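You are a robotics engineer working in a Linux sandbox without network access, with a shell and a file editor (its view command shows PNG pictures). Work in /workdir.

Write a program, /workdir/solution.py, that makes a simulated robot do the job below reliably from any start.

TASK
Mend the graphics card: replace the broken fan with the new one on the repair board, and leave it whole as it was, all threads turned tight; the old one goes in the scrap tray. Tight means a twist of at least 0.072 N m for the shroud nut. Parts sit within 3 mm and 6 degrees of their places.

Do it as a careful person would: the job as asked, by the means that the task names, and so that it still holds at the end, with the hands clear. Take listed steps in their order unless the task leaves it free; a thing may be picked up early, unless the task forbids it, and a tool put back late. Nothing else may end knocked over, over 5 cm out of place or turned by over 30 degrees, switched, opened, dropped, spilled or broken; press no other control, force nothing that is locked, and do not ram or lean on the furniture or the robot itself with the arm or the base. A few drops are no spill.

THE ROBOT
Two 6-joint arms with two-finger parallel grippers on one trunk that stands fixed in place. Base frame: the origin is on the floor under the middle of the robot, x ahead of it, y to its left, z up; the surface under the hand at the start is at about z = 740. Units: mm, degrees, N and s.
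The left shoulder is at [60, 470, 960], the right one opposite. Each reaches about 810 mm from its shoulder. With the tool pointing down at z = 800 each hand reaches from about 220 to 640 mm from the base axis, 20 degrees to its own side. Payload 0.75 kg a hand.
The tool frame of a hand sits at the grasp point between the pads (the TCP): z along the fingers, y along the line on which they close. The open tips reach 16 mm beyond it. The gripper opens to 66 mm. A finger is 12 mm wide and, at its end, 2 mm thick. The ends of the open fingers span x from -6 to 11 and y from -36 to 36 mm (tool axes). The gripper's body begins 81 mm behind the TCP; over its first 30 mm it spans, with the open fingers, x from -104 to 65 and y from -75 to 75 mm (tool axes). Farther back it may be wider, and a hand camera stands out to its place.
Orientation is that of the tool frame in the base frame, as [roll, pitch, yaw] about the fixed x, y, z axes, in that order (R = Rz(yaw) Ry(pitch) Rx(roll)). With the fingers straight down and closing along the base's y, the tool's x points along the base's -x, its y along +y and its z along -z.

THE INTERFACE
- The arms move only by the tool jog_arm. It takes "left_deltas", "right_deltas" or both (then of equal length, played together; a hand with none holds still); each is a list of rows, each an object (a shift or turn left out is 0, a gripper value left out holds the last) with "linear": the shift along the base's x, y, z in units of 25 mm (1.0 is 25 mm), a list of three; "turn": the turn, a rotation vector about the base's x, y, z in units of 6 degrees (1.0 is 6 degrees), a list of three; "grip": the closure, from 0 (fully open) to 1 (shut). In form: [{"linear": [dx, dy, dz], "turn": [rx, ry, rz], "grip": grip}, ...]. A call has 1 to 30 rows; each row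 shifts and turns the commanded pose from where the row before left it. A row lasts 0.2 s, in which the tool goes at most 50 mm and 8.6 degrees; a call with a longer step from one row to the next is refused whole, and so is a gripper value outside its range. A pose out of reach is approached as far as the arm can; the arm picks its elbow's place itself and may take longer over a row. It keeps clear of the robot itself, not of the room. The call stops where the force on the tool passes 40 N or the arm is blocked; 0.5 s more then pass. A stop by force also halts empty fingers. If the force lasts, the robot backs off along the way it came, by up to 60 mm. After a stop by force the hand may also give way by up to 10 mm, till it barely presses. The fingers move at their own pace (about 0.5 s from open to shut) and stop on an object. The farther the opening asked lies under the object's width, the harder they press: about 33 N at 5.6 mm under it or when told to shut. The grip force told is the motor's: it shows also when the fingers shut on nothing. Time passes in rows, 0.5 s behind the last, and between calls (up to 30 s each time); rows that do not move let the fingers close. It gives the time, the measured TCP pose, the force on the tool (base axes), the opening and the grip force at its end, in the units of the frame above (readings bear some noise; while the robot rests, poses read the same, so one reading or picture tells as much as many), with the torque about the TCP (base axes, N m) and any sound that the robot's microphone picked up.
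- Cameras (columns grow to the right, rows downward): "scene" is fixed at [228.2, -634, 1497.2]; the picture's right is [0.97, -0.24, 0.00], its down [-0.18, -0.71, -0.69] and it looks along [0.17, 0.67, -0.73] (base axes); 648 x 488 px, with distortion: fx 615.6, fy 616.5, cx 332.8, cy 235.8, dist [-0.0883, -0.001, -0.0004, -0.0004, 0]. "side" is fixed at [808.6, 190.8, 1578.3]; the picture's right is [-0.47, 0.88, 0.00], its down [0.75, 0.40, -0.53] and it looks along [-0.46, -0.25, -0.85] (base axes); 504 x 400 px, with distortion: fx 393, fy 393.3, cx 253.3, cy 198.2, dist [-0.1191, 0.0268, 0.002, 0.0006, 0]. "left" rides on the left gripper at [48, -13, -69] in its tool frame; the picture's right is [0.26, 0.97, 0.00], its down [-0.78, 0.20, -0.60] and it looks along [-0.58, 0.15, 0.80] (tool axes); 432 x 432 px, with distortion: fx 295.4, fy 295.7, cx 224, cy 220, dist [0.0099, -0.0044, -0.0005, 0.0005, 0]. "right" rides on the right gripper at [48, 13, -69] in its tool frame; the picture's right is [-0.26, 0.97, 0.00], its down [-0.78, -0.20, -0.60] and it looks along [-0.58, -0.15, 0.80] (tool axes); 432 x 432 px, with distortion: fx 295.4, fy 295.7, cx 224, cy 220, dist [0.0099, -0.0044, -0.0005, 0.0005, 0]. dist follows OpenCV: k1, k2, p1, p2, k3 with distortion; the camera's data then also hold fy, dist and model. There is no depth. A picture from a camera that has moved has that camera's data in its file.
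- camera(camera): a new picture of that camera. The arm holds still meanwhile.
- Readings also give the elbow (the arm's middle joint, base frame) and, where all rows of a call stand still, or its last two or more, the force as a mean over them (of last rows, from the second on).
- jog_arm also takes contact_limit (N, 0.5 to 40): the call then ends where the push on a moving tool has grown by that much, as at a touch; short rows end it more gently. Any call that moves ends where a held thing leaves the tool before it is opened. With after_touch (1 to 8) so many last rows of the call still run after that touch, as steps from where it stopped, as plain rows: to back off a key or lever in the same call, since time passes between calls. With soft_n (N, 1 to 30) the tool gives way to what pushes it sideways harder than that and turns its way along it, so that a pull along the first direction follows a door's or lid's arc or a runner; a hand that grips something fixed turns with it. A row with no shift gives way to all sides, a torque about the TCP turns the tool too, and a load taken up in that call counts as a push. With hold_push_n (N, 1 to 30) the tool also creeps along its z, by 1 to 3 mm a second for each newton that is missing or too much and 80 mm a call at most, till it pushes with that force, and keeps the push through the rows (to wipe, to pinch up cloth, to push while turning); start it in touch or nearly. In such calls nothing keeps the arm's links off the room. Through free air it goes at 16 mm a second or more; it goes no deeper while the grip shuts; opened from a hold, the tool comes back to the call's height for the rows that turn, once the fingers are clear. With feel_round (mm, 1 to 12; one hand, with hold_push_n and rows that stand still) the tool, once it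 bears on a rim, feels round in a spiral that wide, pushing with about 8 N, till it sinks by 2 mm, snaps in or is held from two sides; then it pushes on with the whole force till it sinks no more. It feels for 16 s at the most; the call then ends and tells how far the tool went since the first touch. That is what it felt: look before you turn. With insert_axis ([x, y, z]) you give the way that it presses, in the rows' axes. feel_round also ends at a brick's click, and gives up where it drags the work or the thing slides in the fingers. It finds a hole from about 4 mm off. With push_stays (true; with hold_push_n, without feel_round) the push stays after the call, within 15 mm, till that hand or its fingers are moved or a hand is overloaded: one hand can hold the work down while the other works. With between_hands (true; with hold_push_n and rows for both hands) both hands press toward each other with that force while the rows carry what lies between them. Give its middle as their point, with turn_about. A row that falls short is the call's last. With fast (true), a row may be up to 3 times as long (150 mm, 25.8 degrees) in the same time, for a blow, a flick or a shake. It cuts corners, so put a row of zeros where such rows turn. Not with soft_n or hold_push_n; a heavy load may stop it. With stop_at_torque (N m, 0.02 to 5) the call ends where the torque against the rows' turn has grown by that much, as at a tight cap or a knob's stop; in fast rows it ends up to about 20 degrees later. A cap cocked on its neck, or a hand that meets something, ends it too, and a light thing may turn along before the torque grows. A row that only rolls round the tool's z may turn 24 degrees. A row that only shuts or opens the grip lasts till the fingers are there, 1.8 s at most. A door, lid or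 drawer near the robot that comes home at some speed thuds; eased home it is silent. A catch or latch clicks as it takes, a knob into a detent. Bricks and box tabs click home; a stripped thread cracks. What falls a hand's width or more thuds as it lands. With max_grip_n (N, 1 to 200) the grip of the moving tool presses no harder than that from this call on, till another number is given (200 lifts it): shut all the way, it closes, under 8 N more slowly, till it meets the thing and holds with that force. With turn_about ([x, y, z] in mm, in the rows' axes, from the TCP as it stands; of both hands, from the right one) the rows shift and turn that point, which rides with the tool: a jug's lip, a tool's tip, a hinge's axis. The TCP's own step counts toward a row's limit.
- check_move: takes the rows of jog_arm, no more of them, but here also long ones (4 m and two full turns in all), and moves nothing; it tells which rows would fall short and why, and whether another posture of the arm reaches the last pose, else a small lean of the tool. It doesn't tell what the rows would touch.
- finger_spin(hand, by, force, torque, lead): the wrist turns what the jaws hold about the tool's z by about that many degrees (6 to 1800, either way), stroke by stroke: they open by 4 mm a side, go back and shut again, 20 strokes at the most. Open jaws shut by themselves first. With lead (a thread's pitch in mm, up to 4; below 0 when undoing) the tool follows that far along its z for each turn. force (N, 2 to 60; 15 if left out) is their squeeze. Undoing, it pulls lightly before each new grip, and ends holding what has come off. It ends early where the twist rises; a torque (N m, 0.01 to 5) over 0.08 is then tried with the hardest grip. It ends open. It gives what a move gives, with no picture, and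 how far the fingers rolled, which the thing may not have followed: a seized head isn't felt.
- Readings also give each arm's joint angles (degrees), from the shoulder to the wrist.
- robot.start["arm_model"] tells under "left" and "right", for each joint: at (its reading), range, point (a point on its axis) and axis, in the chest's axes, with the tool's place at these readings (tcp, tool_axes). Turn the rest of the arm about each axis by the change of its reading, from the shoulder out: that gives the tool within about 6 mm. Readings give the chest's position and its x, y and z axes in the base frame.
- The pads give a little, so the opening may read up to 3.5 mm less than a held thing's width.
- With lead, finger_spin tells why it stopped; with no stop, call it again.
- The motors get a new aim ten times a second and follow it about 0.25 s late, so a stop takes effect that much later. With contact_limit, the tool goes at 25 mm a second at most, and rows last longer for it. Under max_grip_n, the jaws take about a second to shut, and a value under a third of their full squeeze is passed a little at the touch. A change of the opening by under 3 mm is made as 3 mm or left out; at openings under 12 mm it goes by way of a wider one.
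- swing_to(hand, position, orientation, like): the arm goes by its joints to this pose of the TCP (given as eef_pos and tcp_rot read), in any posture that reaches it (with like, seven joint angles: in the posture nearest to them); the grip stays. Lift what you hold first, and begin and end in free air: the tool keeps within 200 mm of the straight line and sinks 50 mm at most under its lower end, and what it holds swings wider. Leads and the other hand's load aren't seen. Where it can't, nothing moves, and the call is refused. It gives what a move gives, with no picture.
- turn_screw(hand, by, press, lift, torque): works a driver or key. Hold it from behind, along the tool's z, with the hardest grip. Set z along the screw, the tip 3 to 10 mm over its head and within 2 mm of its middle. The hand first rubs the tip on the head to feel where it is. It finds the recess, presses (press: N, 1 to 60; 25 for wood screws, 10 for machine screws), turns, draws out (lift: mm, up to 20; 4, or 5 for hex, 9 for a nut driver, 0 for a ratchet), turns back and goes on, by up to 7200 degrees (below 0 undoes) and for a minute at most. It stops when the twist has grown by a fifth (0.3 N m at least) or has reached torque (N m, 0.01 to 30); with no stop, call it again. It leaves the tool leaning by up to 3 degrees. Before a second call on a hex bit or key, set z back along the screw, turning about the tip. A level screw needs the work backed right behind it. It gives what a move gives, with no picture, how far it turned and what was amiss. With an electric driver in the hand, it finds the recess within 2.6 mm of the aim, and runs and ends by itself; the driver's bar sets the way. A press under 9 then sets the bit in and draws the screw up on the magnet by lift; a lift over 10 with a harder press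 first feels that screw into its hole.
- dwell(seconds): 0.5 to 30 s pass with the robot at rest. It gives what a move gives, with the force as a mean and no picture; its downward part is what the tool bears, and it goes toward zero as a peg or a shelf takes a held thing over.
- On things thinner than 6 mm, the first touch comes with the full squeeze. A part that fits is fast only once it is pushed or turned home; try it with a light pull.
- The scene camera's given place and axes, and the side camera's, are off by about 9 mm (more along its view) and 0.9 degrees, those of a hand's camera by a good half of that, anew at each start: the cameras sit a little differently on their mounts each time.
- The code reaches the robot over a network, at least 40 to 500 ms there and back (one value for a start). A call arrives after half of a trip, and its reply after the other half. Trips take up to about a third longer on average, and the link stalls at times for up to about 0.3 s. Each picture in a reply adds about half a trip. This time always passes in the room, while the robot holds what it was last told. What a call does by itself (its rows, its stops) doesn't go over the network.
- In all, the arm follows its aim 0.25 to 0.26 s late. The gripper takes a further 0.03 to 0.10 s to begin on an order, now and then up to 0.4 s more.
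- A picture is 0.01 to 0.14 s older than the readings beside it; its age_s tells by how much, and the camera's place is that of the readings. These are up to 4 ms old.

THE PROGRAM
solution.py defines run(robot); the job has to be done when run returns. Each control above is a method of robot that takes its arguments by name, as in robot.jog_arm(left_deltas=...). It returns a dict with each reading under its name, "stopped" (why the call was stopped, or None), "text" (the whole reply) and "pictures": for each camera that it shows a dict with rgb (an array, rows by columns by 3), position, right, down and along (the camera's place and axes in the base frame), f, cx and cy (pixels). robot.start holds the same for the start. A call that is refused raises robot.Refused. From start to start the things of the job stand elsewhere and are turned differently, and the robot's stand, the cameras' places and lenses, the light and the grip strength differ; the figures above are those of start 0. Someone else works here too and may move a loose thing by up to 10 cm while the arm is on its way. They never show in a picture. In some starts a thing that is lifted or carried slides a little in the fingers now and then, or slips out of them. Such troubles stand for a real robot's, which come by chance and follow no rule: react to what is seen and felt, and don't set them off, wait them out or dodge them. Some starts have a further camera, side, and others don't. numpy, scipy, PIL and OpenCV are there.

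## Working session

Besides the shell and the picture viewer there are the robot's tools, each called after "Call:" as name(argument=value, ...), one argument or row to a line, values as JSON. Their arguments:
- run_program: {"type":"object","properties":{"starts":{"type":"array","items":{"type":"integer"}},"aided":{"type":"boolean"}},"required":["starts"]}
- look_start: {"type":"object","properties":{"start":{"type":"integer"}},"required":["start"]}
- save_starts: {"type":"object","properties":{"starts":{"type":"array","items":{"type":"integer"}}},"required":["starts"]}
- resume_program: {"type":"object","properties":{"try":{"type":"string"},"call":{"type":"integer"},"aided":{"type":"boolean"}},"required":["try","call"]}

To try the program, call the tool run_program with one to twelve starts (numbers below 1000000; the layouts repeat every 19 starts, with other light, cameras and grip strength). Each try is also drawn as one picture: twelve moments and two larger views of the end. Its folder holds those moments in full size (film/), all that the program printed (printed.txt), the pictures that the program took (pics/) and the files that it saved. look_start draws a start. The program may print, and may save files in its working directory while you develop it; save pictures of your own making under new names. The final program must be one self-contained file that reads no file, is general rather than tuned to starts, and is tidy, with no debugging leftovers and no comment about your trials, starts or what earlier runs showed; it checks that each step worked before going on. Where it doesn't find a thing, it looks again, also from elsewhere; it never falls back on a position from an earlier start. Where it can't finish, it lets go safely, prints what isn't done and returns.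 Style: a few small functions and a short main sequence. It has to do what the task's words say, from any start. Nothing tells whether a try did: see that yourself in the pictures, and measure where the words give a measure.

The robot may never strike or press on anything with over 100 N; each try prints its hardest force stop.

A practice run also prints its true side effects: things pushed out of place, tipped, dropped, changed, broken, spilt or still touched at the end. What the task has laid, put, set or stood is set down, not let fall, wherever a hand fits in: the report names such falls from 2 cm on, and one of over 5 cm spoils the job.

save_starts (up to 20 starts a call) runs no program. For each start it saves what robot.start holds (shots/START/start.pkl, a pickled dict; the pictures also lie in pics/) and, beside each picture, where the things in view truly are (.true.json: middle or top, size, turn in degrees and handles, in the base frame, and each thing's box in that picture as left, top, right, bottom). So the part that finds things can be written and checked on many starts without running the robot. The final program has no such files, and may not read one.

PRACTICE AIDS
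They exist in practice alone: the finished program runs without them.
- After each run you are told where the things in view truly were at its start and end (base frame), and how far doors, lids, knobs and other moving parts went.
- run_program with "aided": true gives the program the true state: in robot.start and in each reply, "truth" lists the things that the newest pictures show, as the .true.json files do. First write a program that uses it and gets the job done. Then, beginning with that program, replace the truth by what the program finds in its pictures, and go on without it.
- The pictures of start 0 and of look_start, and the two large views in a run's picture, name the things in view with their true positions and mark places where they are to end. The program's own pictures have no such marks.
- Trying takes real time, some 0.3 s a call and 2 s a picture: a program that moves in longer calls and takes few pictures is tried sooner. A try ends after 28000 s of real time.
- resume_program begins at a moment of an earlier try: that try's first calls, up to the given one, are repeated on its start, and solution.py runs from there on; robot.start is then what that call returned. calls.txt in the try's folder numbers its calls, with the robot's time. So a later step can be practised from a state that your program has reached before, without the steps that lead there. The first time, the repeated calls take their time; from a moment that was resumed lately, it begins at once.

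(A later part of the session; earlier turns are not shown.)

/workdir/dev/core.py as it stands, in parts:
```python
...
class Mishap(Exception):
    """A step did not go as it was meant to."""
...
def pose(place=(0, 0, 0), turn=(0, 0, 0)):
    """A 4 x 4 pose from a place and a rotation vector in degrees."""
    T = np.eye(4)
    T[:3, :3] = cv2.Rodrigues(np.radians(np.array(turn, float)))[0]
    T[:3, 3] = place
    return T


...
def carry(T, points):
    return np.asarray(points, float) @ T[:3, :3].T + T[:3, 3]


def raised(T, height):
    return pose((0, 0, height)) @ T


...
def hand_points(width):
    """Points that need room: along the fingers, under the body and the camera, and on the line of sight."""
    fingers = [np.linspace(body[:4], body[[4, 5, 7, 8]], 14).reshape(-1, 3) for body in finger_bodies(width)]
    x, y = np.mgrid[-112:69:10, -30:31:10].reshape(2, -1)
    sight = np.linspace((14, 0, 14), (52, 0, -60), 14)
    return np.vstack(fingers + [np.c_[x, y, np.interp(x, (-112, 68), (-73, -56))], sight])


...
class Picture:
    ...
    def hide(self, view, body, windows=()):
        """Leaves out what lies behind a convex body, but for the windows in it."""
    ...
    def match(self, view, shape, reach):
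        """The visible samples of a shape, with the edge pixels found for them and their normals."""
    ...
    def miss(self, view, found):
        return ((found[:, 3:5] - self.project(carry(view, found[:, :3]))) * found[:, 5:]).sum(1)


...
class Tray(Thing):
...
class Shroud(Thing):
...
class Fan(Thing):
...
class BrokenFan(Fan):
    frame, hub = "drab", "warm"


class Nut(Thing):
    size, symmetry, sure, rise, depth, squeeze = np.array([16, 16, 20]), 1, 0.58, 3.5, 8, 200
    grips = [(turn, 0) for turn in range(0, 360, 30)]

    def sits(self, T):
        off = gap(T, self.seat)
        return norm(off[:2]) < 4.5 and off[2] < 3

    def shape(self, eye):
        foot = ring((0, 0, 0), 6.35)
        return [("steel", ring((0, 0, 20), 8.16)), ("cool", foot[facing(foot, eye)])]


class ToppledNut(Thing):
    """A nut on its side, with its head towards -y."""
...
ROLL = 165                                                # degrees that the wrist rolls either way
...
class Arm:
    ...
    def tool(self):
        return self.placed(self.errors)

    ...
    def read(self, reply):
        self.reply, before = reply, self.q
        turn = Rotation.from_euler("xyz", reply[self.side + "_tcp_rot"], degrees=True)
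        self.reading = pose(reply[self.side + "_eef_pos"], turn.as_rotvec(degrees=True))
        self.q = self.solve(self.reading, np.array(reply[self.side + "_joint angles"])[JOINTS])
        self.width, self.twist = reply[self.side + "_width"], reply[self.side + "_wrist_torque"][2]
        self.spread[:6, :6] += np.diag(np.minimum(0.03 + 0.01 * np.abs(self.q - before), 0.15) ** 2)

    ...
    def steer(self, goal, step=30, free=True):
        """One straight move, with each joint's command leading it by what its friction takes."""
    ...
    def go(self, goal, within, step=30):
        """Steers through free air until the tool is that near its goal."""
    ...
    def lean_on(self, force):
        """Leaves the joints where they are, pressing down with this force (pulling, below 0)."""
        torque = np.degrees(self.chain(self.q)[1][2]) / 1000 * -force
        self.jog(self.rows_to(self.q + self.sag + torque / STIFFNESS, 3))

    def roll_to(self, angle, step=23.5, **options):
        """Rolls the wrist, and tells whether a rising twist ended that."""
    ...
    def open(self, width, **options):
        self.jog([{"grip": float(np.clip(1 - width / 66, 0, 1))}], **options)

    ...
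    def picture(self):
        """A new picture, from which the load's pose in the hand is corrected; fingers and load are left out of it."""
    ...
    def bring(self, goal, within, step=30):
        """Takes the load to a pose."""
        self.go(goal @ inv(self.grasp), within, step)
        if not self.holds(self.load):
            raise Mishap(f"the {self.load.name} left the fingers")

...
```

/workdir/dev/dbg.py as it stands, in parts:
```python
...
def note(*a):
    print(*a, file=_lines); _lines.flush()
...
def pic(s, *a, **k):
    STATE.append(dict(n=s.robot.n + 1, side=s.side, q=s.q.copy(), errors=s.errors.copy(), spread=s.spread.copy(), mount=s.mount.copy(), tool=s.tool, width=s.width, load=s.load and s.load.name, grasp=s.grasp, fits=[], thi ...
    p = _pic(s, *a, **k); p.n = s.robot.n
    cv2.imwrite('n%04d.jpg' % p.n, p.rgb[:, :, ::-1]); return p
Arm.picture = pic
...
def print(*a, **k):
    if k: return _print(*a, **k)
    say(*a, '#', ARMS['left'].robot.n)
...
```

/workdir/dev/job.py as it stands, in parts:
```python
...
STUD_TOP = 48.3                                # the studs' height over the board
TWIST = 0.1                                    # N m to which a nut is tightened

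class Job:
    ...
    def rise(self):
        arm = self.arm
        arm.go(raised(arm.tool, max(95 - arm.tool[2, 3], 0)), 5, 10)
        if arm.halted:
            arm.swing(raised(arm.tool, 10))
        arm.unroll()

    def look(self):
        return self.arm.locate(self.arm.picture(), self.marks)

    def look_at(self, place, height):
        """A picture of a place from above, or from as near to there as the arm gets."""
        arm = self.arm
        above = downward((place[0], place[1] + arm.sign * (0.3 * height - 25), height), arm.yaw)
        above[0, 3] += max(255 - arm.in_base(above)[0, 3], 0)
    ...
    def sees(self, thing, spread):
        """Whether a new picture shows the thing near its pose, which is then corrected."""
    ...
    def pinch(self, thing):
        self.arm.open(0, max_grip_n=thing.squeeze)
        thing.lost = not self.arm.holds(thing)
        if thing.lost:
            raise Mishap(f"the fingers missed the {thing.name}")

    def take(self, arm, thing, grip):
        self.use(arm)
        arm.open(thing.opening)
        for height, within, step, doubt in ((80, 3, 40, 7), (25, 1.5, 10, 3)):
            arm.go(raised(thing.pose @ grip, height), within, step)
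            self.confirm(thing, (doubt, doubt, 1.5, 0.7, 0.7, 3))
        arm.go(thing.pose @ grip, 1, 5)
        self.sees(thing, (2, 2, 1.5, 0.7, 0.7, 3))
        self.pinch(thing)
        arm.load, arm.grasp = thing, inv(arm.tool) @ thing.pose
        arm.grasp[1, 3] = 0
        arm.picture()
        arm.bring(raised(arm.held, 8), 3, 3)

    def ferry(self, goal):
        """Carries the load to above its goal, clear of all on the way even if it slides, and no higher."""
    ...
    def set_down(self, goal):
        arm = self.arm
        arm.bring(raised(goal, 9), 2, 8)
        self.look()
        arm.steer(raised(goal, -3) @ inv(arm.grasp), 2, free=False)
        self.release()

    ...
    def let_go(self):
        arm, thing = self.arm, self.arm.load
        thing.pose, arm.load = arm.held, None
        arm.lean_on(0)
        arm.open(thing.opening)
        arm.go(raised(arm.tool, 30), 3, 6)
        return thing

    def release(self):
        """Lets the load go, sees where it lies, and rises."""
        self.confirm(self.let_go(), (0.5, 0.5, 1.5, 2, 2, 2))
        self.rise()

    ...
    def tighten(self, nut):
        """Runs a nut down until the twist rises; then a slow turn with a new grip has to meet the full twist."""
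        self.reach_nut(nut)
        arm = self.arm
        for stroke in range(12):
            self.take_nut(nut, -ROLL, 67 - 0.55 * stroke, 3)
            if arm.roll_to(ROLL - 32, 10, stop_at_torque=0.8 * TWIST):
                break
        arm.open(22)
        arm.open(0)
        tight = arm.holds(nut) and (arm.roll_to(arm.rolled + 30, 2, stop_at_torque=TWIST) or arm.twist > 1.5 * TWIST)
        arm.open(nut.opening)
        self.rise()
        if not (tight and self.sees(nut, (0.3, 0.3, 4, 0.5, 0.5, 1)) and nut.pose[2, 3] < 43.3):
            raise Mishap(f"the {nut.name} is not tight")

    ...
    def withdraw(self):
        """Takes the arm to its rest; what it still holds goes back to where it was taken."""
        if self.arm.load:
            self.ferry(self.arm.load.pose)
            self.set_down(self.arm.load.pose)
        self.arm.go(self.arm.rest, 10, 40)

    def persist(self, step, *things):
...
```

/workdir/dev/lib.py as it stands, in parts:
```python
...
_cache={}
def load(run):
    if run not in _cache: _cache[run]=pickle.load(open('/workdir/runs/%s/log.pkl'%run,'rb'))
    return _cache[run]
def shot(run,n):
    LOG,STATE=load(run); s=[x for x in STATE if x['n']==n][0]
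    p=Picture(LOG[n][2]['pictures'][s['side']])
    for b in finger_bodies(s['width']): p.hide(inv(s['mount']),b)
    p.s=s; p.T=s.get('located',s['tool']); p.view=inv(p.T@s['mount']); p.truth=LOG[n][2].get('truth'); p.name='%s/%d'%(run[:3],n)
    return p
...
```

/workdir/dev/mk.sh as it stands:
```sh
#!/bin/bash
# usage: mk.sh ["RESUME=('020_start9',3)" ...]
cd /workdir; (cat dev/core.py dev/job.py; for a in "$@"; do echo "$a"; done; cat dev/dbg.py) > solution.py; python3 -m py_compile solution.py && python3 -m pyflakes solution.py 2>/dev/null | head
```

```bash
cd /workdir/dev && python3 - <<'EOF'
s=open('core.py').read()
def rep(a,b):
    global s
    assert s.count(a)==1,a
    s=s.replace(a,b)
rep('''    frame, hub = "drab", "warm"
''','''    frame, hub, depth = "drab", "warm", 4
''')
rep('''    grips = [(turn, 0) for turn in range(0, 360, 30)]
''','''    grips = [(turn, 0) for turn in range(0, 360, 30)]
    turns = 0   # by which it has been run down its thread
''')
open('core.py','w').write(s)
s=open('job.py').read()
rep('''TWIST = 0.1 ''','''THREAD = 6                                     # turns from the start of a stud's thread to the shroud
TWIST = 0.1 ''')
rep('''        self.sees(thing, (2, 2, 1.5, 0.7, 0.7, 3))
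        self.pinch(thing)
''','''        self.sees(thing, (2, 2, 1.5, 0.7, 0.7, 3))
        arm.lean_on(0)
        self.pinch(thing)
''')
rep('''        arm.picture()
        arm.bring(raised(arm.held, 8), 3, 3)
''','''        arm.picture()
        if thing in self.fans and thing.seated and carry(inv(arm.grasp), hand_points(arm.width))[:, 2].min() < 1.2:
            self.release()
            raise Mishap(f"the fingers came too near the heat sink under the {thing.name}")
        arm.bring(raised(arm.held, 8), 3, 3)
''')
rep('''            if arm.roll_to(ROLL - 32, 10, stop_at_torque=0.8 * TWIST):
                break
''','''            snug = arm.roll_to(ROLL - 32, 10, stop_at_torque=0.8 * TWIST)
            nut.turns += (arm.rolled + ROLL) / 360
            if snug:
                break
''')
rep('''        if not (tight and self.sees(nut, (0.3, 0.3, 4, 0.5, 0.5, 1)) and nut.pose[2, 3] < 43.3):
''','''        if not tight or nut.turns < THREAD - 1:
''')
rep('''        """Takes the arm to its rest; what it still holds goes back to where it was taken."""
        if self.arm.load:
            self.ferry(self.arm.load.pose)
            self.set_down(self.arm.load.pose)
        self.arm.go(self.arm.rest, 10, 40)
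''','''        """Takes the arm to its rest; what it still holds is first lowered until it bears on something."""
        arm = self.arm
        while arm.load:
            height = arm.tool[2, 3]
            arm.steer(raised(arm.tool, -8), 2, free=False)
            if arm.tool[2, 3] > height - 3:
                self.let_go()
                self.rise()
        arm.go(arm.rest, 10, 40)
''')
open('job.py','w').write(s)
s=open('dbg.py').read()
rep('''    cv2.imwrite('n%04d.jpg' % p.n, p.rgb[:, :, ::-1]); return p''','''    if s.load and STATE[-1]['load'] != (STATE[-2]['load'] if len(STATE) > 1 else None): note('  tips', s.load.name, '%.1f' % carry(inv(s.grasp), hand_points(s.width))[:, 2].min(), 'sank', (s.tool - STATE[-2].get('located', STATE[-2]['tool']))[:3, 3] if len(STATE) > 1 else '')
    cv2.imwrite('n%04d.jpg' % p.n, p.rgb[:, :, ::-1].clip(0, 255).astype(np.uint8)); return p''')
open('dbg.py','w').write(s)
EOF
./mk.sh; wc -l ../solution.py
```

```text
1287 ../solution.py
```

Call:
run_program(
  starts=[305,309,225,226,227,228,229,230,231,232,233,234],
  aided=true,
)

```text
start 305: the program ran to its end; ended at 999 s after 606 calls; force stops 0; side effects: none; picture: runs/043_start305/film.png
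truly, at the start (base frame, mm): fan shroud middle [393.0, -28.0, 783.0], turned -90.0 degrees; fan middle [314.0, 160.0, 754.0], turned 169.0 degrees; fan middle [393.0, -59.0, 780.0], turned -90.0 degrees; shroud nut middle [393.0, 41.0, 799.0], turned -90.0 degrees; shroud nut middle [393.0, -97.0, 799.0], turned -90.0 degrees; broken fan middle [393.0, 3.0, 780.0], turned -90.0 degrees; scrap tray top [453.0, -263.0, 752.0], turned -90.0 degrees; graphics card middle [389.0, -27.0, 777.0], turned -90.0 degrees; repair board middle [413.0, -28.0, 752.0], turned -90.0 degrees; scrap tray middle [453.0, -263.0, 760.0], turned -90.0 degrees
truly, at the end (base frame, mm): fan shroud middle [393.0, -27.0, 783.0], turned -90.0 degrees; fan middle [392.0, 4.0, 780.0], turned 180.0 degrees; fan middle [392.0, -59.0, 780.0], turned -90.0 degrees; shroud nut middle [392.0, 41.0, 799.0], turned 176.0 degrees; shroud nut middle [392.0, -97.0, 799.0], turned -110.0 degrees; broken fan middle [454.0, -261.0, 758.0], turned -90.0 degrees; scrap tray top [453.0, -263.0, 752.0], turned -90.0 degrees; scrap tray middle [453.0, -263.0, 760.0], turned -90.0 degrees; graphics card middle [388.0, -27.0, 777.0], turned -90.0 degrees; repair board middle [413.0, -28.0, 752.0], turned -90.0 degrees; yellow plug middle [562.0, -727.0, 745.0], turned -90.0 degrees

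start 309: the program ran to its end; ended at 1109 s after 627 calls; force stops 0; side effects: none; picture: runs/043_start309/film.png
truly, at the start (base frame, mm): fan shroud middle [393.0, 22.0, 783.0], turned -90.0 degrees; fan middle [391.0, 253.0, 754.0], turned 130.0 degrees; fan middle [393.0, -9.0, 780.0], turned -90.0 degrees; shroud nut middle [393.0, 91.0, 799.0], turned -90.0 degrees; shroud nut middle [393.0, -47.0, 799.0], turned -90.0 degrees; broken fan middle [393.0, 53.0, 780.0], turned -90.0 degrees; scrap tray top [453.0, -213.0, 752.0], turned -90.0 degrees; graphics card middle [389.0, 23.0, 777.0], turned -90.0 degrees; repair board middle [413.0, 22.0, 752.0], turned -90.0 degrees; scrap tray middle [453.0, -213.0, 760.0], turned -90.0 degrees; graphics card leaflet middle [731.0, 59.0, 873.0], turned -75.0 degrees
truly, at the end (base frame, mm): fan shroud middle [395.0, 21.0, 783.0], turned -90.0 degrees; fan middle [394.0, 52.0, 780.0], turned 90.0 degrees; fan middle [394.0, -10.0, 780.0], turned -90.0 degrees; shroud nut middle [394.0, 91.0, 799.0], turned 164.0 degrees; shroud nut middle [394.0, -47.0, 799.0], turned -116.0 degrees; broken fan middle [452.0, -213.0, 758.0], turned -89.0 degrees; scrap tray top [453.0, -213.0, 752.0], turned -90.0 degrees; scrap tray middle [453.0, -213.0, 760.0], turned -90.0 degrees; graphics card middle [390.0, 23.0, 777.0], turned -90.0 degrees; repair board middle [413.0, 22.0, 752.0], turned -90.0 degrees; yellow plug middle [563.0, -677.0, 745.0], turned -90.0 degrees

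start 225: the program ran to its end; ended at 956 s after 615 calls; force stops 0; side effects: none; picture: runs/043_start225/film.png
truly, at the start (base frame, mm): fan shroud middle [393.0, -28.0, 783.0], turned -90.0 degrees; fan middle [324.0, 187.0, 754.0], turned -175.0 degrees; fan middle [393.0, -59.0, 780.0], turned -90.0 degrees; shroud nut middle [393.0, 41.0, 799.0], turned -90.0 degrees; shroud nut middle [393.0, -97.0, 799.0], turned -90.0 degrees; broken fan middle [393.0, 3.0, 780.0], turned -90.0 degrees; scrap tray top [453.0, -263.0, 752.0], turned -90.0 degrees; graphics card middle [389.0, -27.0, 777.0], turned -90.0 degrees; scrap tray middle [453.0, -263.0, 760.0], turned -90.0 degrees; repair board middle [413.0, -28.0, 752.0], turned -90.0 degrees; graphics card leaflet middle [717.0, -14.0, 873.0], turned -87.0 degrees
truly, at the end (base frame, mm): fan shroud middle [393.0, -28.0, 783.0], turned -90.0 degrees; fan middle [393.0, 3.0, 780.0], turned -180.0 degrees; fan middle [393.0, -58.0, 780.0], turned -90.0 degrees; shroud nut middle [393.0, 41.0, 799.0], turned 176.0 degrees; shroud nut middle [393.0, -97.0, 799.0], turned -113.0 degrees; broken fan middle [454.0, -262.0, 758.0], turned -90.0 degrees; scrap tray top [453.0, -262.0, 752.0], turned -90.0 degrees; scrap tray middle [453.0, -262.0, 760.0], turned -90.0 degrees; graphics card middle [389.0, -27.0, 777.0], turned -90.0 degrees; repair board middle [413.0, -27.0, 752.0], turned -90.0 degrees; yellow plug middle [563.0, -727.0, 745.0], turned -90.0 degrees

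start 226: the program ran to its end; ended at 1306 s after 740 calls; force stops 0; side effects: none; picture: runs/043_start226/film.png
truly, at the start (base frame, mm): fan shroud middle [343.0, 22.0, 783.0], turned -90.0 degrees; fan middle [297.0, 249.0, 754.0], turned 96.0 degrees; fan middle [343.0, -9.0, 780.0], turned -90.0 degrees; shroud nut middle [343.0, 91.0, 799.0], turned -90.0 degrees; shroud nut middle [343.0, -47.0, 799.0], turned -90.0 degrees; broken fan middle [343.0, 53.0, 780.0], turned -90.0 degrees; scrap tray top [403.0, -213.0, 752.0], turned -90.0 degrees; graphics card middle [339.0, 23.0, 777.0], turned -90.0 degrees; scrap tray middle [403.0, -213.0, 760.0], turned -90.0 degrees; repair board middle [363.0, 22.0, 752.0], turned -90.0 degrees; graphics card leaflet middle [650.0, -80.0, 873.0], turned -87.0 degrees
truly, at the end (base frame, mm): fan shroud middle [343.0, 21.0, 783.0], turned -90.0 degrees; fan middle [343.0, 52.0, 780.0], turned 90.0 degrees; fan middle [344.0, -10.0, 780.0], turned -90.0 degrees; shroud nut middle [343.0, 90.0, 799.0], turned 179.0 degrees; shroud nut middle [343.0, -48.0, 799.0], turned -135.0 degrees; broken fan middle [403.0, -213.0, 758.0], turned -90.0 degrees; scrap tray top [403.0, -213.0, 752.0], turned -90.0 degrees; scrap tray middle [403.0, -213.0, 760.0], turned -90.0 degrees; graphics card leaflet middle [650.0, -80.0, 873.0], turned -87.0 degrees; graphics card middle [339.0, 22.0, 777.0], turned -90.0 degrees; repair board middle [363.0, 22.0, 752.0], turned -90.0 degrees; yellow plug middle [512.0, -677.0, 745.0], turned -90.0 degrees
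the right nut is not where it was # 503

start 227: the program ran to its end; ended at 1079 s after 691 calls; force stops 0; side effects: none; picture: runs/043_start227/film.png
truly, at the start (base frame, mm): fan shroud middle [393.0, 72.0, 783.0], turned -90.0 degrees; fan middle [398.0, 269.0, 754.0], turned -97.0 degrees; fan middle [393.0, 41.0, 780.0], turned -90.0 degrees; shroud nut middle [393.0, 141.0, 799.0], turned -90.0 degrees; shroud nut middle [393.0, 3.0, 799.0], turned -90.0 degrees; broken fan middle [393.0, 103.0, 780.0], turned -90.0 degrees; scrap tray top [453.0, -163.0, 752.0], turned -90.0 degrees; scrap tray middle [453.0, -163.0, 760.0], turned -90.0 degrees; graphics card middle [389.0, 73.0, 777.0], turned -90.0 degrees; repair board middle [413.0, 72.0, 752.0], turned -90.0 degrees; graphics card leaflet middle [697.0, 120.0, 873.0], turned -86.0 degrees
truly, at the end (base frame, mm): fan shroud middle [393.0, 71.0, 783.0], turned -90.0 degrees; fan middle [392.0, 104.0, 780.0], turned -90.0 degrees; fan middle [392.0, 42.0, 780.0], turned -90.0 degrees; shroud nut middle [393.0, 141.0, 799.0], turned 163.0 degrees; shroud nut middle [393.0, 3.0, 799.0], turned 160.0 degrees; broken fan middle [455.0, -160.0, 758.0], turned -90.0 degrees; scrap tray top [453.0, -163.0, 752.0], turned -90.0 degrees; scrap tray middle [453.0, -163.0, 760.0], turned -90.0 degrees; graphics card middle [389.0, 73.0, 777.0], turned -90.0 degrees; repair board middle [413.0, 72.0, 752.0], turned -90.0 degrees; graphics card leaflet middle [697.0, 120.0, 873.0], turned -86.0 degrees
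the right nut hangs on its thread # 200

start 228: the program ran to its end; ended at 1005 s after 668 calls; force stops 0; side effects: none; picture: runs/043_start228/film.png
truly, at the start (base frame, mm): fan shroud middle [443.0, -28.0, 783.0], turned -90.0 degrees; fan middle [350.0, 172.0, 754.0], turned 0.0 degrees; fan middle [443.0, -59.0, 780.0], turned -90.0 degrees; shroud nut middle [443.0, 41.0, 799.0], turned -90.0 degrees; shroud nut middle [443.0, -97.0, 799.0], turned -90.0 degrees; broken fan middle [443.0, 3.0, 780.0], turned -90.0 degrees; scrap tray top [503.0, -263.0, 752.0], turned -90.0 degrees; graphics card middle [439.0, -27.0, 777.0], turned -90.0 degrees; repair board middle [463.0, -28.0, 752.0], turned -90.0 degrees; scrap tray middle [503.0, -263.0, 760.0], turned -90.0 degrees
truly, at the end (base frame, mm): fan shroud middle [443.0, -27.0, 783.0], turned -90.0 degrees; fan middle [443.0, 3.0, 780.0], turned 0.0 degrees; fan middle [442.0, -59.0, 780.0], turned -90.0 degrees; shroud nut middle [443.0, 41.0, 799.0], turned -171.0 degrees; shroud nut middle [443.0, -97.0, 799.0], turned -81.0 degrees; broken fan middle [505.0, -260.0, 758.0], turned -90.0 degrees; scrap tray top [503.0, -263.0, 752.0], turned -90.0 degrees; scrap tray middle [503.0, -263.0, 760.0], turned -90.0 degrees; graphics card middle [439.0, -27.0, 777.0], turned -90.0 degrees; repair board middle [463.0, -28.0, 752.0], turned -90.0 degrees; graphics card leaflet middle [744.0, 26.0, 873.0], turned -86.0 degrees; yellow plug middle [612.0, -727.0, 745.0], turned -90.0 degrees
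the right nut is not where it was # 524

start 229: the program ran to its end; ended at 955 s after 628 calls; force stops 0; side effects: none; picture: runs/043_start229/film.png
truly, at the start (base frame, mm): fan shroud middle [393.0, -28.0, 783.0], turned -90.0 degrees; fan middle [314.0, 160.0, 754.0], turned 169.0 degrees; fan middle [393.0, -59.0, 780.0], turned -90.0 degrees; shroud nut middle [393.0, 41.0, 799.0], turned -90.0 degrees; shroud nut middle [393.0, -97.0, 799.0], turned -90.0 degrees; broken fan middle [393.0, 3.0, 780.0], turned -90.0 degrees; scrap tray top [453.0, -263.0, 752.0], turned -90.0 degrees; graphics card middle [389.0, -27.0, 777.0], turned -90.0 degrees; repair board middle [413.0, -28.0, 752.0], turned -90.0 degrees; scrap tray middle [453.0, -263.0, 760.0], turned -90.0 degrees
truly, at the end (base frame, mm): fan shroud middle [393.0, -27.0, 783.0], turned -90.0 degrees; fan middle [393.0, 3.0, 780.0], turned 179.0 degrees; fan middle [392.0, -59.0, 780.0], turned -90.0 degrees; shroud nut middle [393.0, 41.0, 799.0], turned 86.0 degrees; shroud nut middle [393.0, -97.0, 799.0], turned -108.0 degrees; broken fan middle [456.0, -262.0, 758.0], turned -90.0 degrees; scrap tray top [453.0, -263.0, 752.0], turned -90.0 degrees; scrap tray middle [453.0, -263.0, 760.0], turned -90.0 degrees; graphics card middle [389.0, -27.0, 777.0], turned -90.0 degrees; repair board middle [413.0, -28.0, 752.0], turned -90.0 degrees; yellow plug middle [563.0, -727.0, 745.0], turned -90.0 degrees

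start 230: the program ran to its end; ended at 1087 s after 650 calls; force stops 0; side effects: none; picture: runs/043_start230/film.png
truly, at the start (base frame, mm): fan shroud middle [343.0, -128.0, 783.0], turned -90.0 degrees; fan middle [296.0, 137.0, 754.0], turned -26.0 degrees; fan middle [343.0, -159.0, 780.0], turned -90.0 degrees; shroud nut middle [343.0, -59.0, 799.0], turned -90.0 degrees; shroud nut middle [343.0, -197.0, 799.0], turned -90.0 degrees; broken fan middle [343.0, -97.0, 780.0], turned -90.0 degrees; scrap tray top [403.0, -363.0, 752.0], turned -90.0 degrees; graphics card middle [339.0, -127.0, 777.0], turned -90.0 degrees; repair board middle [363.0, -128.0, 752.0], turned -90.0 degrees; scrap tray middle [403.0, -363.0, 760.0], turned -90.0 degrees; graphics card leaflet middle [658.0, -157.0, 873.0], turned -86.0 degrees
truly, at the end (base frame, mm): fan shroud middle [342.0, -128.0, 783.0], turned -90.0 degrees; fan middle [342.0, -97.0, 780.0], turned 0.0 degrees; fan middle [342.0, -159.0, 780.0], turned -90.0 degrees; shroud nut middle [343.0, -59.0, 799.0], turned -120.0 degrees; shroud nut middle [343.0, -197.0, 799.0], turned -111.0 degrees; broken fan middle [403.0, -363.0, 758.0], turned -90.0 degrees; scrap tray top [403.0, -363.0, 752.0], turned -90.0 degrees; scrap tray middle [403.0, -363.0, 760.0], turned -90.0 degrees; graphics card middle [339.0, -127.0, 777.0], turned -90.0 degrees; repair board middle [363.0, -128.0, 752.0], turned -90.0 degrees; graphics card leaflet middle [658.0, -157.0, 873.0], turned -86.0 degrees
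the new fan is not where it was # 336

start 231: the program ran to its end; ended at 1498 s after 980 calls; force stops 0; side effects: none; picture: runs/043_start231/film.png
truly, at the start (base frame, mm): fan shroud middle [443.0, -28.0, 783.0], turned -90.0 degrees; fan middle [371.0, 229.0, 754.0], turned -86.0 degrees; fan middle [443.0, -59.0, 780.0], turned -90.0 degrees; shroud nut middle [443.0, 41.0, 799.0], turned -90.0 degrees; shroud nut middle [443.0, -97.0, 799.0], turned -90.0 degrees; broken fan middle [443.0, 3.0, 780.0], turned -90.0 degrees; scrap tray top [503.0, -263.0, 752.0], turned -90.0 degrees; graphics card middle [439.0, -27.0, 777.0], turned -90.0 degrees; repair board middle [463.0, -28.0, 752.0], turned -90.0 degrees; scrap tray middle [503.0, -263.0, 760.0], turned -90.0 degrees
truly, at the end (base frame, mm): fan shroud middle [443.0, 3.0, 782.0], turned -88.0 degrees; fan middle [443.0, 3.0, 780.0], turned -90.0 degrees; fan middle [444.0, -59.0, 780.0], turned -90.0 degrees; shroud nut middle [436.0, -86.0, 792.0], turned 180.0 degrees; shroud nut middle [450.0, -132.0, 758.0], turned 122.0 degrees; broken fan middle [503.0, -262.0, 758.0], turned -90.0 degrees; scrap tray top [503.0, -263.0, 752.0], turned -90.0 degrees; scrap tray middle [503.0, -263.0, 760.0], turned -90.0 degrees; graphics card middle [440.0, -27.0, 777.0], turned -90.0 degrees; repair board middle [463.0, -28.0, 752.0], turned -90.0 degrees; yellow plug middle [612.0, -727.0, 745.0], turned -90.0 degrees
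the left nut does not find its thread # 472
the left nut does not find its thread # 594
the left nut is not where it was # 608
the left nut is not where it was # 620
the left nut is not where it was # 634
the left nut is not where it was # 646
not done: fasten left nut # 646
the right nut does not find its thread # 740
the right nut is not where it was # 806
the right nut is not where it was # 818
the right nut is not where it was # 864
the right nut is not where it was # 920
the right nut is nowhere to be seen # 976
not done: fasten right nut # 976

start 232: the program ran to its end; ended at 1129 s after 647 calls; force stops 0; side effects: none; picture: runs/043_start232/film.png
truly, at the start (base frame, mm): fan shroud middle [393.0, 72.0, 783.0], turned -90.0 degrees; fan middle [391.0, 295.0, 754.0], turned 53.0 degrees; fan middle [393.0, 41.0, 780.0], turned -90.0 degrees; shroud nut middle [393.0, 141.0, 799.0], turned -90.0 degrees; shroud nut middle [393.0, 3.0, 799.0], turned -90.0 degrees; broken fan middle [393.0, 103.0, 780.0], turned -90.0 degrees; scrap tray top [453.0, -163.0, 752.0], turned -90.0 degrees; graphics card middle [389.0, 73.0, 777.0], turned -90.0 degrees; scrap tray middle [453.0, -163.0, 760.0], turned -90.0 degrees; repair board middle [413.0, 72.0, 752.0], turned -90.0 degrees; graphics card leaflet middle [729.0, -24.0, 873.0], turned -79.0 degrees
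truly, at the end (base frame, mm): fan shroud middle [394.0, 71.0, 783.0], turned -90.0 degrees; fan middle [393.0, 103.0, 780.0], turned 90.0 degrees; fan middle [393.0, 42.0, 780.0], turned -90.0 degrees; shroud nut middle [393.0, 141.0, 799.0], turned 161.0 degrees; shroud nut middle [393.0, 3.0, 799.0], turned -168.0 degrees; broken fan middle [456.0, -161.0, 758.0], turned -90.0 degrees; scrap tray top [453.0, -163.0, 752.0], turned -90.0 degrees; scrap tray middle [453.0, -163.0, 760.0], turned -90.0 degrees; graphics card middle [389.0, 73.0, 777.0], turned -90.0 degrees; repair board middle [413.0, 72.0, 752.0], turned -90.0 degrees; graphics card leaflet middle [729.0, -24.0, 873.0], turned -79.0 degrees; yellow plug middle [562.0, -627.0, 745.0], turned -90.0 degrees

start 233: the program ran to its end; ended at 1039 s after 632 calls; force stops 0; side effects: none; picture: runs/043_start233/film.png
truly, at the start (base frame, mm): fan shroud middle [393.0, 22.0, 783.0], turned -90.0 degrees; fan middle [391.0, 253.0, 754.0], turned 130.0 degrees; fan middle [393.0, -9.0, 780.0], turned -90.0 degrees; shroud nut middle [393.0, 91.0, 799.0], turned -90.0 degrees; shroud nut middle [393.0, -47.0, 799.0], turned -90.0 degrees; broken fan middle [393.0, 53.0, 780.0], turned -90.0 degrees; scrap tray top [453.0, -213.0, 752.0], turned -90.0 degrees; scrap tray middle [453.0, -213.0, 760.0], turned -90.0 degrees; graphics card middle [389.0, 23.0, 777.0], turned -90.0 degrees; repair board middle [413.0, 22.0, 752.0], turned -90.0 degrees
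truly, at the end (base frame, mm): fan shroud middle [394.0, 22.0, 783.0], turned -90.0 degrees; fan middle [394.0, 52.0, 780.0], turned 90.0 degrees; fan middle [394.0, -9.0, 780.0], turned -90.0 degrees; shroud nut middle [393.0, 91.0, 799.0], turned 162.0 degrees; shroud nut middle [393.0, -47.0, 799.0], turned -113.0 degrees; broken fan middle [455.0, -211.0, 758.0], turned -90.0 degrees; scrap tray top [453.0, -213.0, 752.0], turned -90.0 degrees; scrap tray middle [453.0, -213.0, 760.0], turned -90.0 degrees; graphics card middle [389.0, 23.0, 777.0], turned -90.0 degrees; repair board middle [413.0, 22.0, 752.0], turned -90.0 degrees; yellow plug middle [562.0, -677.0, 745.0], turned -90.0 degrees

start 234: the program ran to its end; ended at 1008 s after 649 calls; force stops 0; side effects: none; picture: runs/043_start234/film.png
truly, at the start (base frame, mm): fan shroud middle [393.0, -78.0, 783.0], turned -90.0 degrees; fan middle [419.0, 149.0, 754.0], turned 145.0 degrees; fan middle [393.0, -109.0, 780.0], turned -90.0 degrees; shroud nut middle [393.0, -9.0, 799.0], turned -90.0 degrees; shroud nut middle [393.0, -147.0, 799.0], turned -90.0 degrees; broken fan middle [393.0, -47.0, 780.0], turned -90.0 degrees; scrap tray top [453.0, -313.0, 752.0], turned -90.0 degrees; scrap tray middle [453.0, -313.0, 760.0], turned -90.0 degrees; graphics card middle [389.0, -77.0, 777.0], turned -90.0 degrees; repair board middle [413.0, -78.0, 752.0], turned -90.0 degrees; graphics card leaflet middle [730.0, 15.0, 873.0], turned -104.0 degrees
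truly, at the end (base frame, mm): fan shroud middle [393.0, -77.0, 783.0], turned -90.0 degrees; fan middle [393.0, -48.0, 780.0], turned 180.0 degrees; fan middle [393.0, -110.0, 780.0], turned -90.0 degrees; shroud nut middle [393.0, -9.0, 799.0], turned -118.0 degrees; shroud nut middle [393.0, -147.0, 799.0], turned -112.0 degrees; broken fan middle [452.0, -312.0, 758.0], turned -90.0 degrees; scrap tray top [453.0, -313.0, 752.0], turned -90.0 degrees; scrap tray middle [453.0, -313.0, 760.0], turned -90.0 degrees; graphics card middle [389.0, -77.0, 777.0], turned -90.0 degrees; repair board middle [413.0, -78.0, 752.0], turned -90.0 degrees; graphics card leaflet middle [730.0, 15.0, 873.0], turned -104.0 degrees; yellow plug middle [563.0, -777.0, 745.0], turned -90.0 degrees
```

```bash
cd /workdir/runs/043_start231 && sed -n '/STEP 7/,/does not find its thread/p' log.txt | cut -c1-230 | head -70
```

```text
STEP 7 install shroud # 342 t 508.9 cpu 68
  choose shroud 16 ('right', 0, 0, 4, 'cramped', np.int64(0))
  choose shroud 32 ('right', 0, 0, 4, 'cramped', np.int64(0))
  locate right # 346 True 110 0.73 1 jump [-0.15  0.31 -2.39 -0.18  0.12  0.13]
  refit shroud # 346 1.00 by [ 0.43  0.07 -1.04  0.01 -0.04 -0.1 ] at [-94.19  -0.95  -2.02] [(349, -30, 754, -90, 0)]
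  locate right # 349 True 52 0.90 1 jump [ 0.6   0.28  0.25  0.06 -0.03  0.  ]
  refit shroud # 349 0.68 by [10.42 -0.03  0.48 -0.14  0.04 -0.2 ] at [-83.77  -0.95  -1.55] [(359, -1, 754, -90, 0)]
  locate right # 352 True 39 0.91 1 jump [ 0.07  0.16  0.06  0.01 -0.01  0.01]
  refit shroud # 352 0.68 by [ 0.05  0.   -0.01  0.02  0.    0.05] at [-83.71  -0.95  -1.56] [(359, -1, 754, -90, 0)]
  held  shroud # 355 0.66 by [ 0.09 -0.01  0.02  0.03  0.01 -0.09] [(360, -1, 755, -90, 0)]
  tips shroud 3.8 sank [0.6 1.4 1.6]
  held  shroud # 358 0.66 by [ 0.02  0.    0.07 -0.06  0.    0.03] [(360, -1, 795, -90, 0)]
  locate right # 358 True 35 0.65 1 jump [-0.62 -0.02 -0.26 -0.05  0.08 -0.  ]
  held  shroud # 364 0.67 by [-0.02 -0.29 -0.05  0.09  0.   -0.02] [(444, 0, 825, -90, 0)]
  locate right # 364 False 37 0.22 7 jump [0. 0. 0. 0. 0. 0.]
  held  shroud # 367 0.68 by [ 0.   -2.5  -0.01 -0.03 -0.03 -0.01] [(443, 2, 797, -90, 0)]
  locate right # 367 False 36 0.27 7 jump [0. 0. 0. 0. 0. 0.]
  go right [-0.06  6.4  60.9 ] (0.5, 2) calls 9 miss [ 0.   -0.93 -0.85 -0.08  0.06 -0.1 ] # 376
pressed right # 377 load [ 1.07 -0.36 26.13  0.08 -0.07  0.27] roll -39.3 w 57.3 z 796.1 F [1.1, 1.5, 4.6] 0.0 [(444, 3, 783, -90, 0)]
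  held  shroud # 379 0.65 by [-0.01  0.    0.02 -0.22 -0.   -0.02] [(445, 3, 782, -90, 0)]
  locate right # 379 False 28 0.35 7 jump [0. 0. 0. 0. 0. 0.]
  locate right # 383 True 98 0.80 1 jump [-0.24  4.66  0.23  0.2  -0.05  0.22]
  refit shroud # 383 0.80 by [ 0.01 -0.12 -0.    0.08 -0.04  0.04] at [ 1.23 -0.43 26.04] [(445, 3, 782, -90, 0)]
STEP 8 fasten left nut # 385 t 570.8 cpu 79
  choose left nut 16 ('left', 0, 0, 4, 'cramped', np.int64(0))
  choose left nut 32 ('left', 0, 0, 4, 'cramped', np.int64(0))
  locate left # 390 True 57 0.54 7 jump [-0.9  -1.67  1.48 -0.18 -0.08 -0.12]
  refit left nut # 390 0.70 by [-1.45 -2.73 -0.25 -0.01 -0.01  0.  ] at [ -2.94 121.72  -1.9 ] [(442, 96, 758, 168, 0), (443, -153, 758, -104, 0)]
  locate left # 393 True 54 0.54 7 jump [-0.45 -0.06 -0.89  0.09  0.08 -0.04]
  refit left nut # 393 0.70 by [-0.4   0.15  0.   -0.11 -0.01  0.  ] at [ -3.35 121.87  -1.9 ] [(442, 96, 758, 168, 0), (443, -153, 758, -104, 0)]
  locate left # 395 False 21 0.53 7 jump [0. 0. 0. 0. 0. 0.]
  refit left nut # 395 0.60 by [-0.05  0.04  1.14 -0.21  0.04 -0.  ] at [ -3.4  121.9   -0.76] [(442, 96, 758, 168, 0), (443, -153, 758, -104, 0)]
  held  left nut # 398 0.57 by [ 0.34  0.04  0.48 -0.72  0.08 -0.  ] [(441, 96, 758, 168, 1), (443, -153, 758, -104, 0)]
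  tips left nut 5.6 sank [-1.19  0.68 -1.52]
  held  left nut # 401 0.37 by [-0.23 -0.45  1.28 -2.59 -0.2   0.01] [(440, 97, 790, 168, 0), (443, -153, 758, -104, 0)]
  locate left # 401 True 45 0.59 7 jump [ 0.04 -0.54 -0.07  0.02  0.01 -0.1 ]
  held  left nut # 406 0.35 by [ 0.09  0.49 -1.11  2.18  0.14  0.01] [(445, 42, 818, 168, 3), (443, -153, 758, -104, 0)]
  locate left # 406 True 35 0.53 7 jump [ 1.09 -1.32  1.22 -0.16 -0.16 -0.16]
  held  left nut # 409 0.29 by [ 0.01 -0.07  0.31 -0.35 -0.05  0.  ] [(448, 44, 808, 168, 1), (443, -153, 758, -104, 0)]
  locate left # 409 True 46 0.73 7 jump [ 1.86 -1.04 -3.84  0.04  0.09 -0.07]
pressed left # 411 load [ 4.83 69.21 45.48 -0.17 -0.07 -0.02] roll 45.8 w 14.4 z 815.8 F [-3.9, 4.6, 9.3] 0.03 [(447, 46, 806, 167, 0), (443, -153, 758, -104, 0)]
  held  left nut # 413 0.31 by [ 0.22  0.84 -0.07  1.98  0.   -0.  ] [(447, 46, 806, 167, 0), (443, -153, 758, -104, 0)]
  locate left # 413 True 44 0.71 1 jump [-0.31 -0.04  0.25 -0.03 -0.01  0.02]
  held  left nut # 418 0.29 by [-0.05 -0.09  0.03 -0.01 -0.01  0.  ] [(444, 43, 813, 168, 0), (443, -153, 758, -104, 0)]
  locate left # 418 True 45 0.71 1 jump [ 0.12  0.08 -0.15  0.02  0.01 -0.01]
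pressed left # 420 load [ 1.38 66.71 45.38 -0.18 -0.26  0.1 ] roll 45.3 w 14.4 z 815.6 F [-3.4, 3.4, 11.4] 0.05 [(444, 43, 806, 167, 0), (443, -153, 758, -104, 0)]
  held  left nut # 422 0.24 by [ 0.05  0.05 -0.19  0.6   0.1   0.  ] [(444, 43, 806, 167, 0), (443, -153, 758, -104, 0)]
  locate left # 422 True 42 0.68 1 jump [-0.13 -0.7   0.22 -0.03 -0.02 -0.06]
pressed left # 423 load [-0.49 67.41 45.9  -0.1  -0.08  0.04] roll 45.3 w 14.4 z 815.9 F [7.1, -7.1, -3.4] 0.03 [(443, 45, 807, 167, 1), (443, -153, 758, -104, 0)]
pressed left # 424 load [ 2.16 64.75 45.92 -0.62 -0.46 -0.04] roll 45.4 w 14.4 z 815.9 F [-2.2, 2.5, 2.1] -0.02 [(445, 42, 807, 167, 1), (443, -153, 758, -104, 0)]
  held  left nut # 426 0.26 by [ 0.02 -0.13  0.52 -0.8  -0.01  0.  ] [(445, 42, 807, 167, 1), (443, -153, 758, -104, 0)]
  locate left # 426 True 44 0.70 1 jump [-0.09  0.05 -0.12 -0.01  0.01  0.02]
pressed left # 427 load [ 1.8  66.24 46.08 -0.02 -0.18  0.05] roll 45.3 w 14.4 z 816.2 F [-9.7, 10.9, 0.8] 0.0 [(445, 44, 807, 167, 0), (443, -153, 758, -104, 0)]
pressed left # 428 load [ 2.   66.15 45.28 -0.22 -0.37  0.07] roll 45.3 w 14.4 z 815.4 F [-4.9, 5.2, 9.5] -0.05 [(445, 44, 806, 167, 1), (443, -153, 758, -104, 0)]
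  held  left nut # 430 0.20 by [ 0.13 -0.04  0.24 -0.12  0.09 -0.  ] [(445, 44, 806, 167, 1), (443, -153, 758, -104, 0)]
  locate left # 430 True 41 0.67 1 jump [-0.02  0.22  0.2  -0.03 -0.01  0.05]
pressed left # 431 load [ 1.75 66.22 45.69 -0.35 -0.28  0.11] roll 45.3 w 14.4 z 815.6 F [12.3, -12.8, -1.7] -0.03 [(445, 44, 807, 167, 1), (443, -153, 758, -104, 0)]
pressed left # 432 load [ 2.2  66.33 45.4  -0.56 -0.57  0.13] roll 45.3 w 14.4 z 815.3 F [-1.6, 0.6, 11.8] 0.06 [(445, 44, 806, 167, 1), (443, -153, 758, -104, 0)]
  held  left nut # 434 0.26 by [ 0.16 -0.01  0.26 -0.1   0.12 -0.  ] [(445, 44, 806, 167, 1), (443, -153, 758, -104, 0)]
  locate left # 434 True 43 0.70 1 jump [-0.14 -0.24 -0.02  0.01  0.01 -0.04]
pressed left # 435 load [ 0.86 65.97 46.17 -0.34 -0.37  0.08] roll 45.2 w 14.4 z 816.1 F [-2.4, 2.4, 0.4] -0.05 [(444, 43, 807, 167, 1), (443, -153, 758, -104, 0)]
pressed left # 436 load [ 1.06 65.74 45.28 -0.65 -0.56  0.2 ] roll 45.2 w 14.4 z 815.2 F [1.9, -2.2, 11.2] 0.01 [(444, 43, 806, 167, 1), (443, -153, 758, -104, 0)]
  held  left nut # 438 0.20 by [ 0.21 -0.    0.23  0.01  0.18  0.  ] [(444, 43, 806, 167, 1), (443, -153, 758, -104, 0)]
  locate left # 438 True 42 0.69 1 jump [-0.07  0.06 -0.08  0.01  0.01  0.  ]
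pressed left # 439 load [ 1.67 66.09 47.48 -0.02 -0.17  0.06] roll 45.3 w 14.4 z 817.5 F [-10.3, 10.8, 0.3] 0.07 [(445, 44, 808, 167, 1), (443, -153, 758, -104, 0)]
pressed left # 440 load [ 2.06 66.45 45.18 -0.12 -0.07 -0.04] roll 45.5 w 14.4 z 815.2 F [-3.0, 2.9, 7.5] -0.03 [(445, 44, 806, 167, 2), (443, -153, 758, -104, 0)]
  held  left nut # 442 0.29 by [ 0.17 -0.21  1.12 -1.6   0.05 -0.  ] [(445, 44, 806, 167, 2), (443, -153, 758, -104, 0)]
  locate left # 442 True 42 0.69 1 jump [ 0.11  0.28  0.09 -0.02 -0.01  0.06]
pressed left # 443 load [ 0.75 68.53 45.87 -0.24 -0.18  0.14] roll 45.4 w 14.4 z 815.8 F [12.9, -13.0, -3.2] 0.03 [(444, 46, 807, 167, 1), (443, -153, 758, -104, 0)]
pressed left # 444 load [ 2.01 66.82 45.38 -0.56 -0.57 -0.05] roll 45.6 w 14.4 z 815.3 F [-3.5, 5.6, 8.0] 0.04 [(445, 44, 807, 167, 1), (443, -153, 758, -104, 0)]
```

```bash
cd /workdir/dev && cat > t53.py <<'EOF'
exec(open('/workdir/dev/lib.py').read())
import glob,collections
from scipy.linalg import eigh
cv2.setNumThreads(1)
TH={'shroud':Shroud('s'),'scrap tray':Tray('t'),'new fan':Fan('f'),'good fan':Fan('f'),'broken fan':BrokenFan('b'),'left nut':Nut('n'),'right nut':Nut('n'),'toppled nut':ToppledNut('n')}
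OUT=[]
for d in sorted(glob.glob('/workdir/runs/%s*'%sys.argv[1])):
    run=d.split('/')[-1]; LOG,STATE=load(run)
    for s in STATE:
        if not s['fits']: continue
        p=shot(run,s['n'])
        for name,V,share in s['fits']:
            t=TH[name]; f=p.match(V,t.shape,2); hit=np.abs(p.miss(V,f))<1; N=f[:,5:]
            e=eigh(N[hit].T@N[hit],N.T@N+0.5*np.eye(2),eigvals_only=True)[0]
            OUT.append((run,s['n'],name,'held' if name==s['load'] else 'spot' if len(s['fits'])>3 else 'sees',share,e))
            if name==s['load']: p.hide(V,t.corners,t.windows)
    _cache.clear()
pickle.dump(OUT,open('even.pkl','wb'))
EOF
time python3 t53.py 043; cat > t54.py <<'EOF'
import pickle,collections,numpy as np
np.set_printoptions(precision=2,suppress=True,linewidth=200)
O=pickle.load(open('even.pkl','rb')); R=collections.defaultdict(list)
SURE={'shroud':.9,'scrap tray':.8,'new fan':.72,'broken fan':.72,'nut':.58,'toppled nut':.77}
for run,n,name,kind,s,e in O:
    name=name.replace('left ','').replace('right ','')
    if '231' in run and n>346:
        if name=='shroud' and n<390: print(n,kind,round(s,2),round(e,2))
        continue
    if s>{'held':.6*SURE[name],'spot':.8*SURE[name],'sees':SURE[name]-.3}[kind]: R[name,kind].append((s,e,int(run[-3:]),n))
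for k,v in sorted(R.items()):
    v=np.array(v); print(k,len(v),'share',np.percentile(v[:,0],[0,5,50]),'even',np.percentile(v[:,1],[0,2,5,25,50]),v[np.argsort(v[:,1])[:2]].tolist() and [tuple(x) for x in v[np.argsort(v[:,1])[:2],2:].astype(int).tolist()])
EOF
python3 t54.py; grep -h tips ../runs/043*/log.txt | grep -v nut | awk '{print $2,$3,$4}' | sort | awk '{printf "%s; ",$0}'
```

```text
349 sees 0.68 0.09
352 sees 0.68 0.13
355 held 0.66 0.12
358 held 0.66 0.12
364 held 0.67 0.12
367 held 0.68 0.2
379 held 0.65 0.12
383 sees 0.8 0.45
('broken fan', 'held') 68 share [0.62 0.73 0.97] even [0.54 0.56 0.64 0.79 0.95] [(228, 279), (309, 293)]
('broken fan', 'sees') 56 share [0.63 0.71 0.85] even [0.51 0.58 0.61 0.72 0.75] [(309, 290), (228, 276)]
('new fan', 'held') 64 share [0.65 0.69 0.84] even [0.51 0.53 0.56 0.63 0.79] [(309, 342), (305, 319)]
('new fan', 'sees') 66 share [0.68 0.74 0.89] even [0.52 0.58 0.6  0.73 0.82] [(233, 344), (226, 337)]
('new fan', 'spot') 13 share [0.78 0.82 0.94] even [0.72 0.72 0.73 0.91 0.92] [(230, 53), (230, 343)]
('nut', 'held') 301 share [0.37 0.46 0.57] even [0.12 0.21 0.24 0.34 0.41] [(305, 409), (305, 400)]
('nut', 'sees') 117 share [0.41 0.63 0.69] even [0.37 0.49 0.53 0.64 0.66] [(228, 434), (229, 427)]
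('nut', 'spot') 2 share [0.7  0.7  0.71] even [0.66 0.66 0.66 0.66 0.66] [(226, 602), (228, 530)]
('scrap tray', 'sees') 36 share [0.88 0.93 1.  ] even [0.79 0.86 0.96 0.99 0.99] [(227, 378), (234, 307)]
('scrap tray', 'spot') 12 share [1. 1. 1.] even [0.99 0.99 0.99 0.99 0.99] [(229, 41), (227, 41)]
('shroud', 'held') 105 share [0.96 0.98 1.  ] even [0.92 0.93 0.94 0.96 0.98] [(225, 253), (230, 252)]
('shroud', 'sees') 181 share [0.6  0.65 0.99] even [0.74 0.75 0.77 0.92 0.96] [(305, 115), (232, 119)]
('shroud', 'spot') 25 share [0.75 0.93 0.95] even [0.25 0.49 0.76 0.8  0.82] [(305, 26), (230, 33)]
('toppled nut', 'held') 9 share [0.72 0.75 0.82] even [0.18 0.2  0.22 0.3  0.47] [(226, 526), (226, 524)]
('toppled nut', 'sees') 12 share [0.62 0.65 0.79] even [0.49 0.51 0.54 0.62 0.73] [(226, 550), (226, 582)]
('toppled nut', 'spot') 4 share [0.62 0.62 0.65] even [0.44 0.44 0.44 0.44 0.45] [(228, 530), (228, 530)]
broken fan 1.6; broken fan 1.7; broken fan 2.4; broken fan 2.9; broken fan 3.1; broken fan 3.3; broken fan 3.5; broken fan 4.0; broken fan 4.4; broken fan 5.0; broken fan 5.5; broken fan 5.6; broken fan 7.1; broken fan 7.2; new fan 2.0; new fan 2.2; new fan 2.2; new fan 2.5; new fan 2.5; new fan 2.7; new fan 2.8; new fan 3.0; new fan 3.0; new fan 3.1; new fan 3.1; new fan 3.3; new fan 3.9; shroud 0.6 sank; shroud 0.7 sank; shroud 0.8 sank; shroud 0.9 sank; shroud 1.2 sank; shroud 1.5 sank; shroud 1.7 sank; shroud 1.8 sank; shroud 1.9 sank; shroud 1.9 sank; shroud 1.9 sank; shroud 2.3 sank; shroud 2.6 sank; shroud 2.6 sank; shroud 2.7 sank; shroud 3.0 sank; shroud 3.2 sank; shroud 3.7 sank; shroud 3.8 sank; shroud 4.1 sank; shroud 4.4 sank; shroud 4.6 sank; shroud 4.8 sank; shroud 4.8 sank; 
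real	0m25.572s
user	0m24.637s
sys	0m0.748s
```

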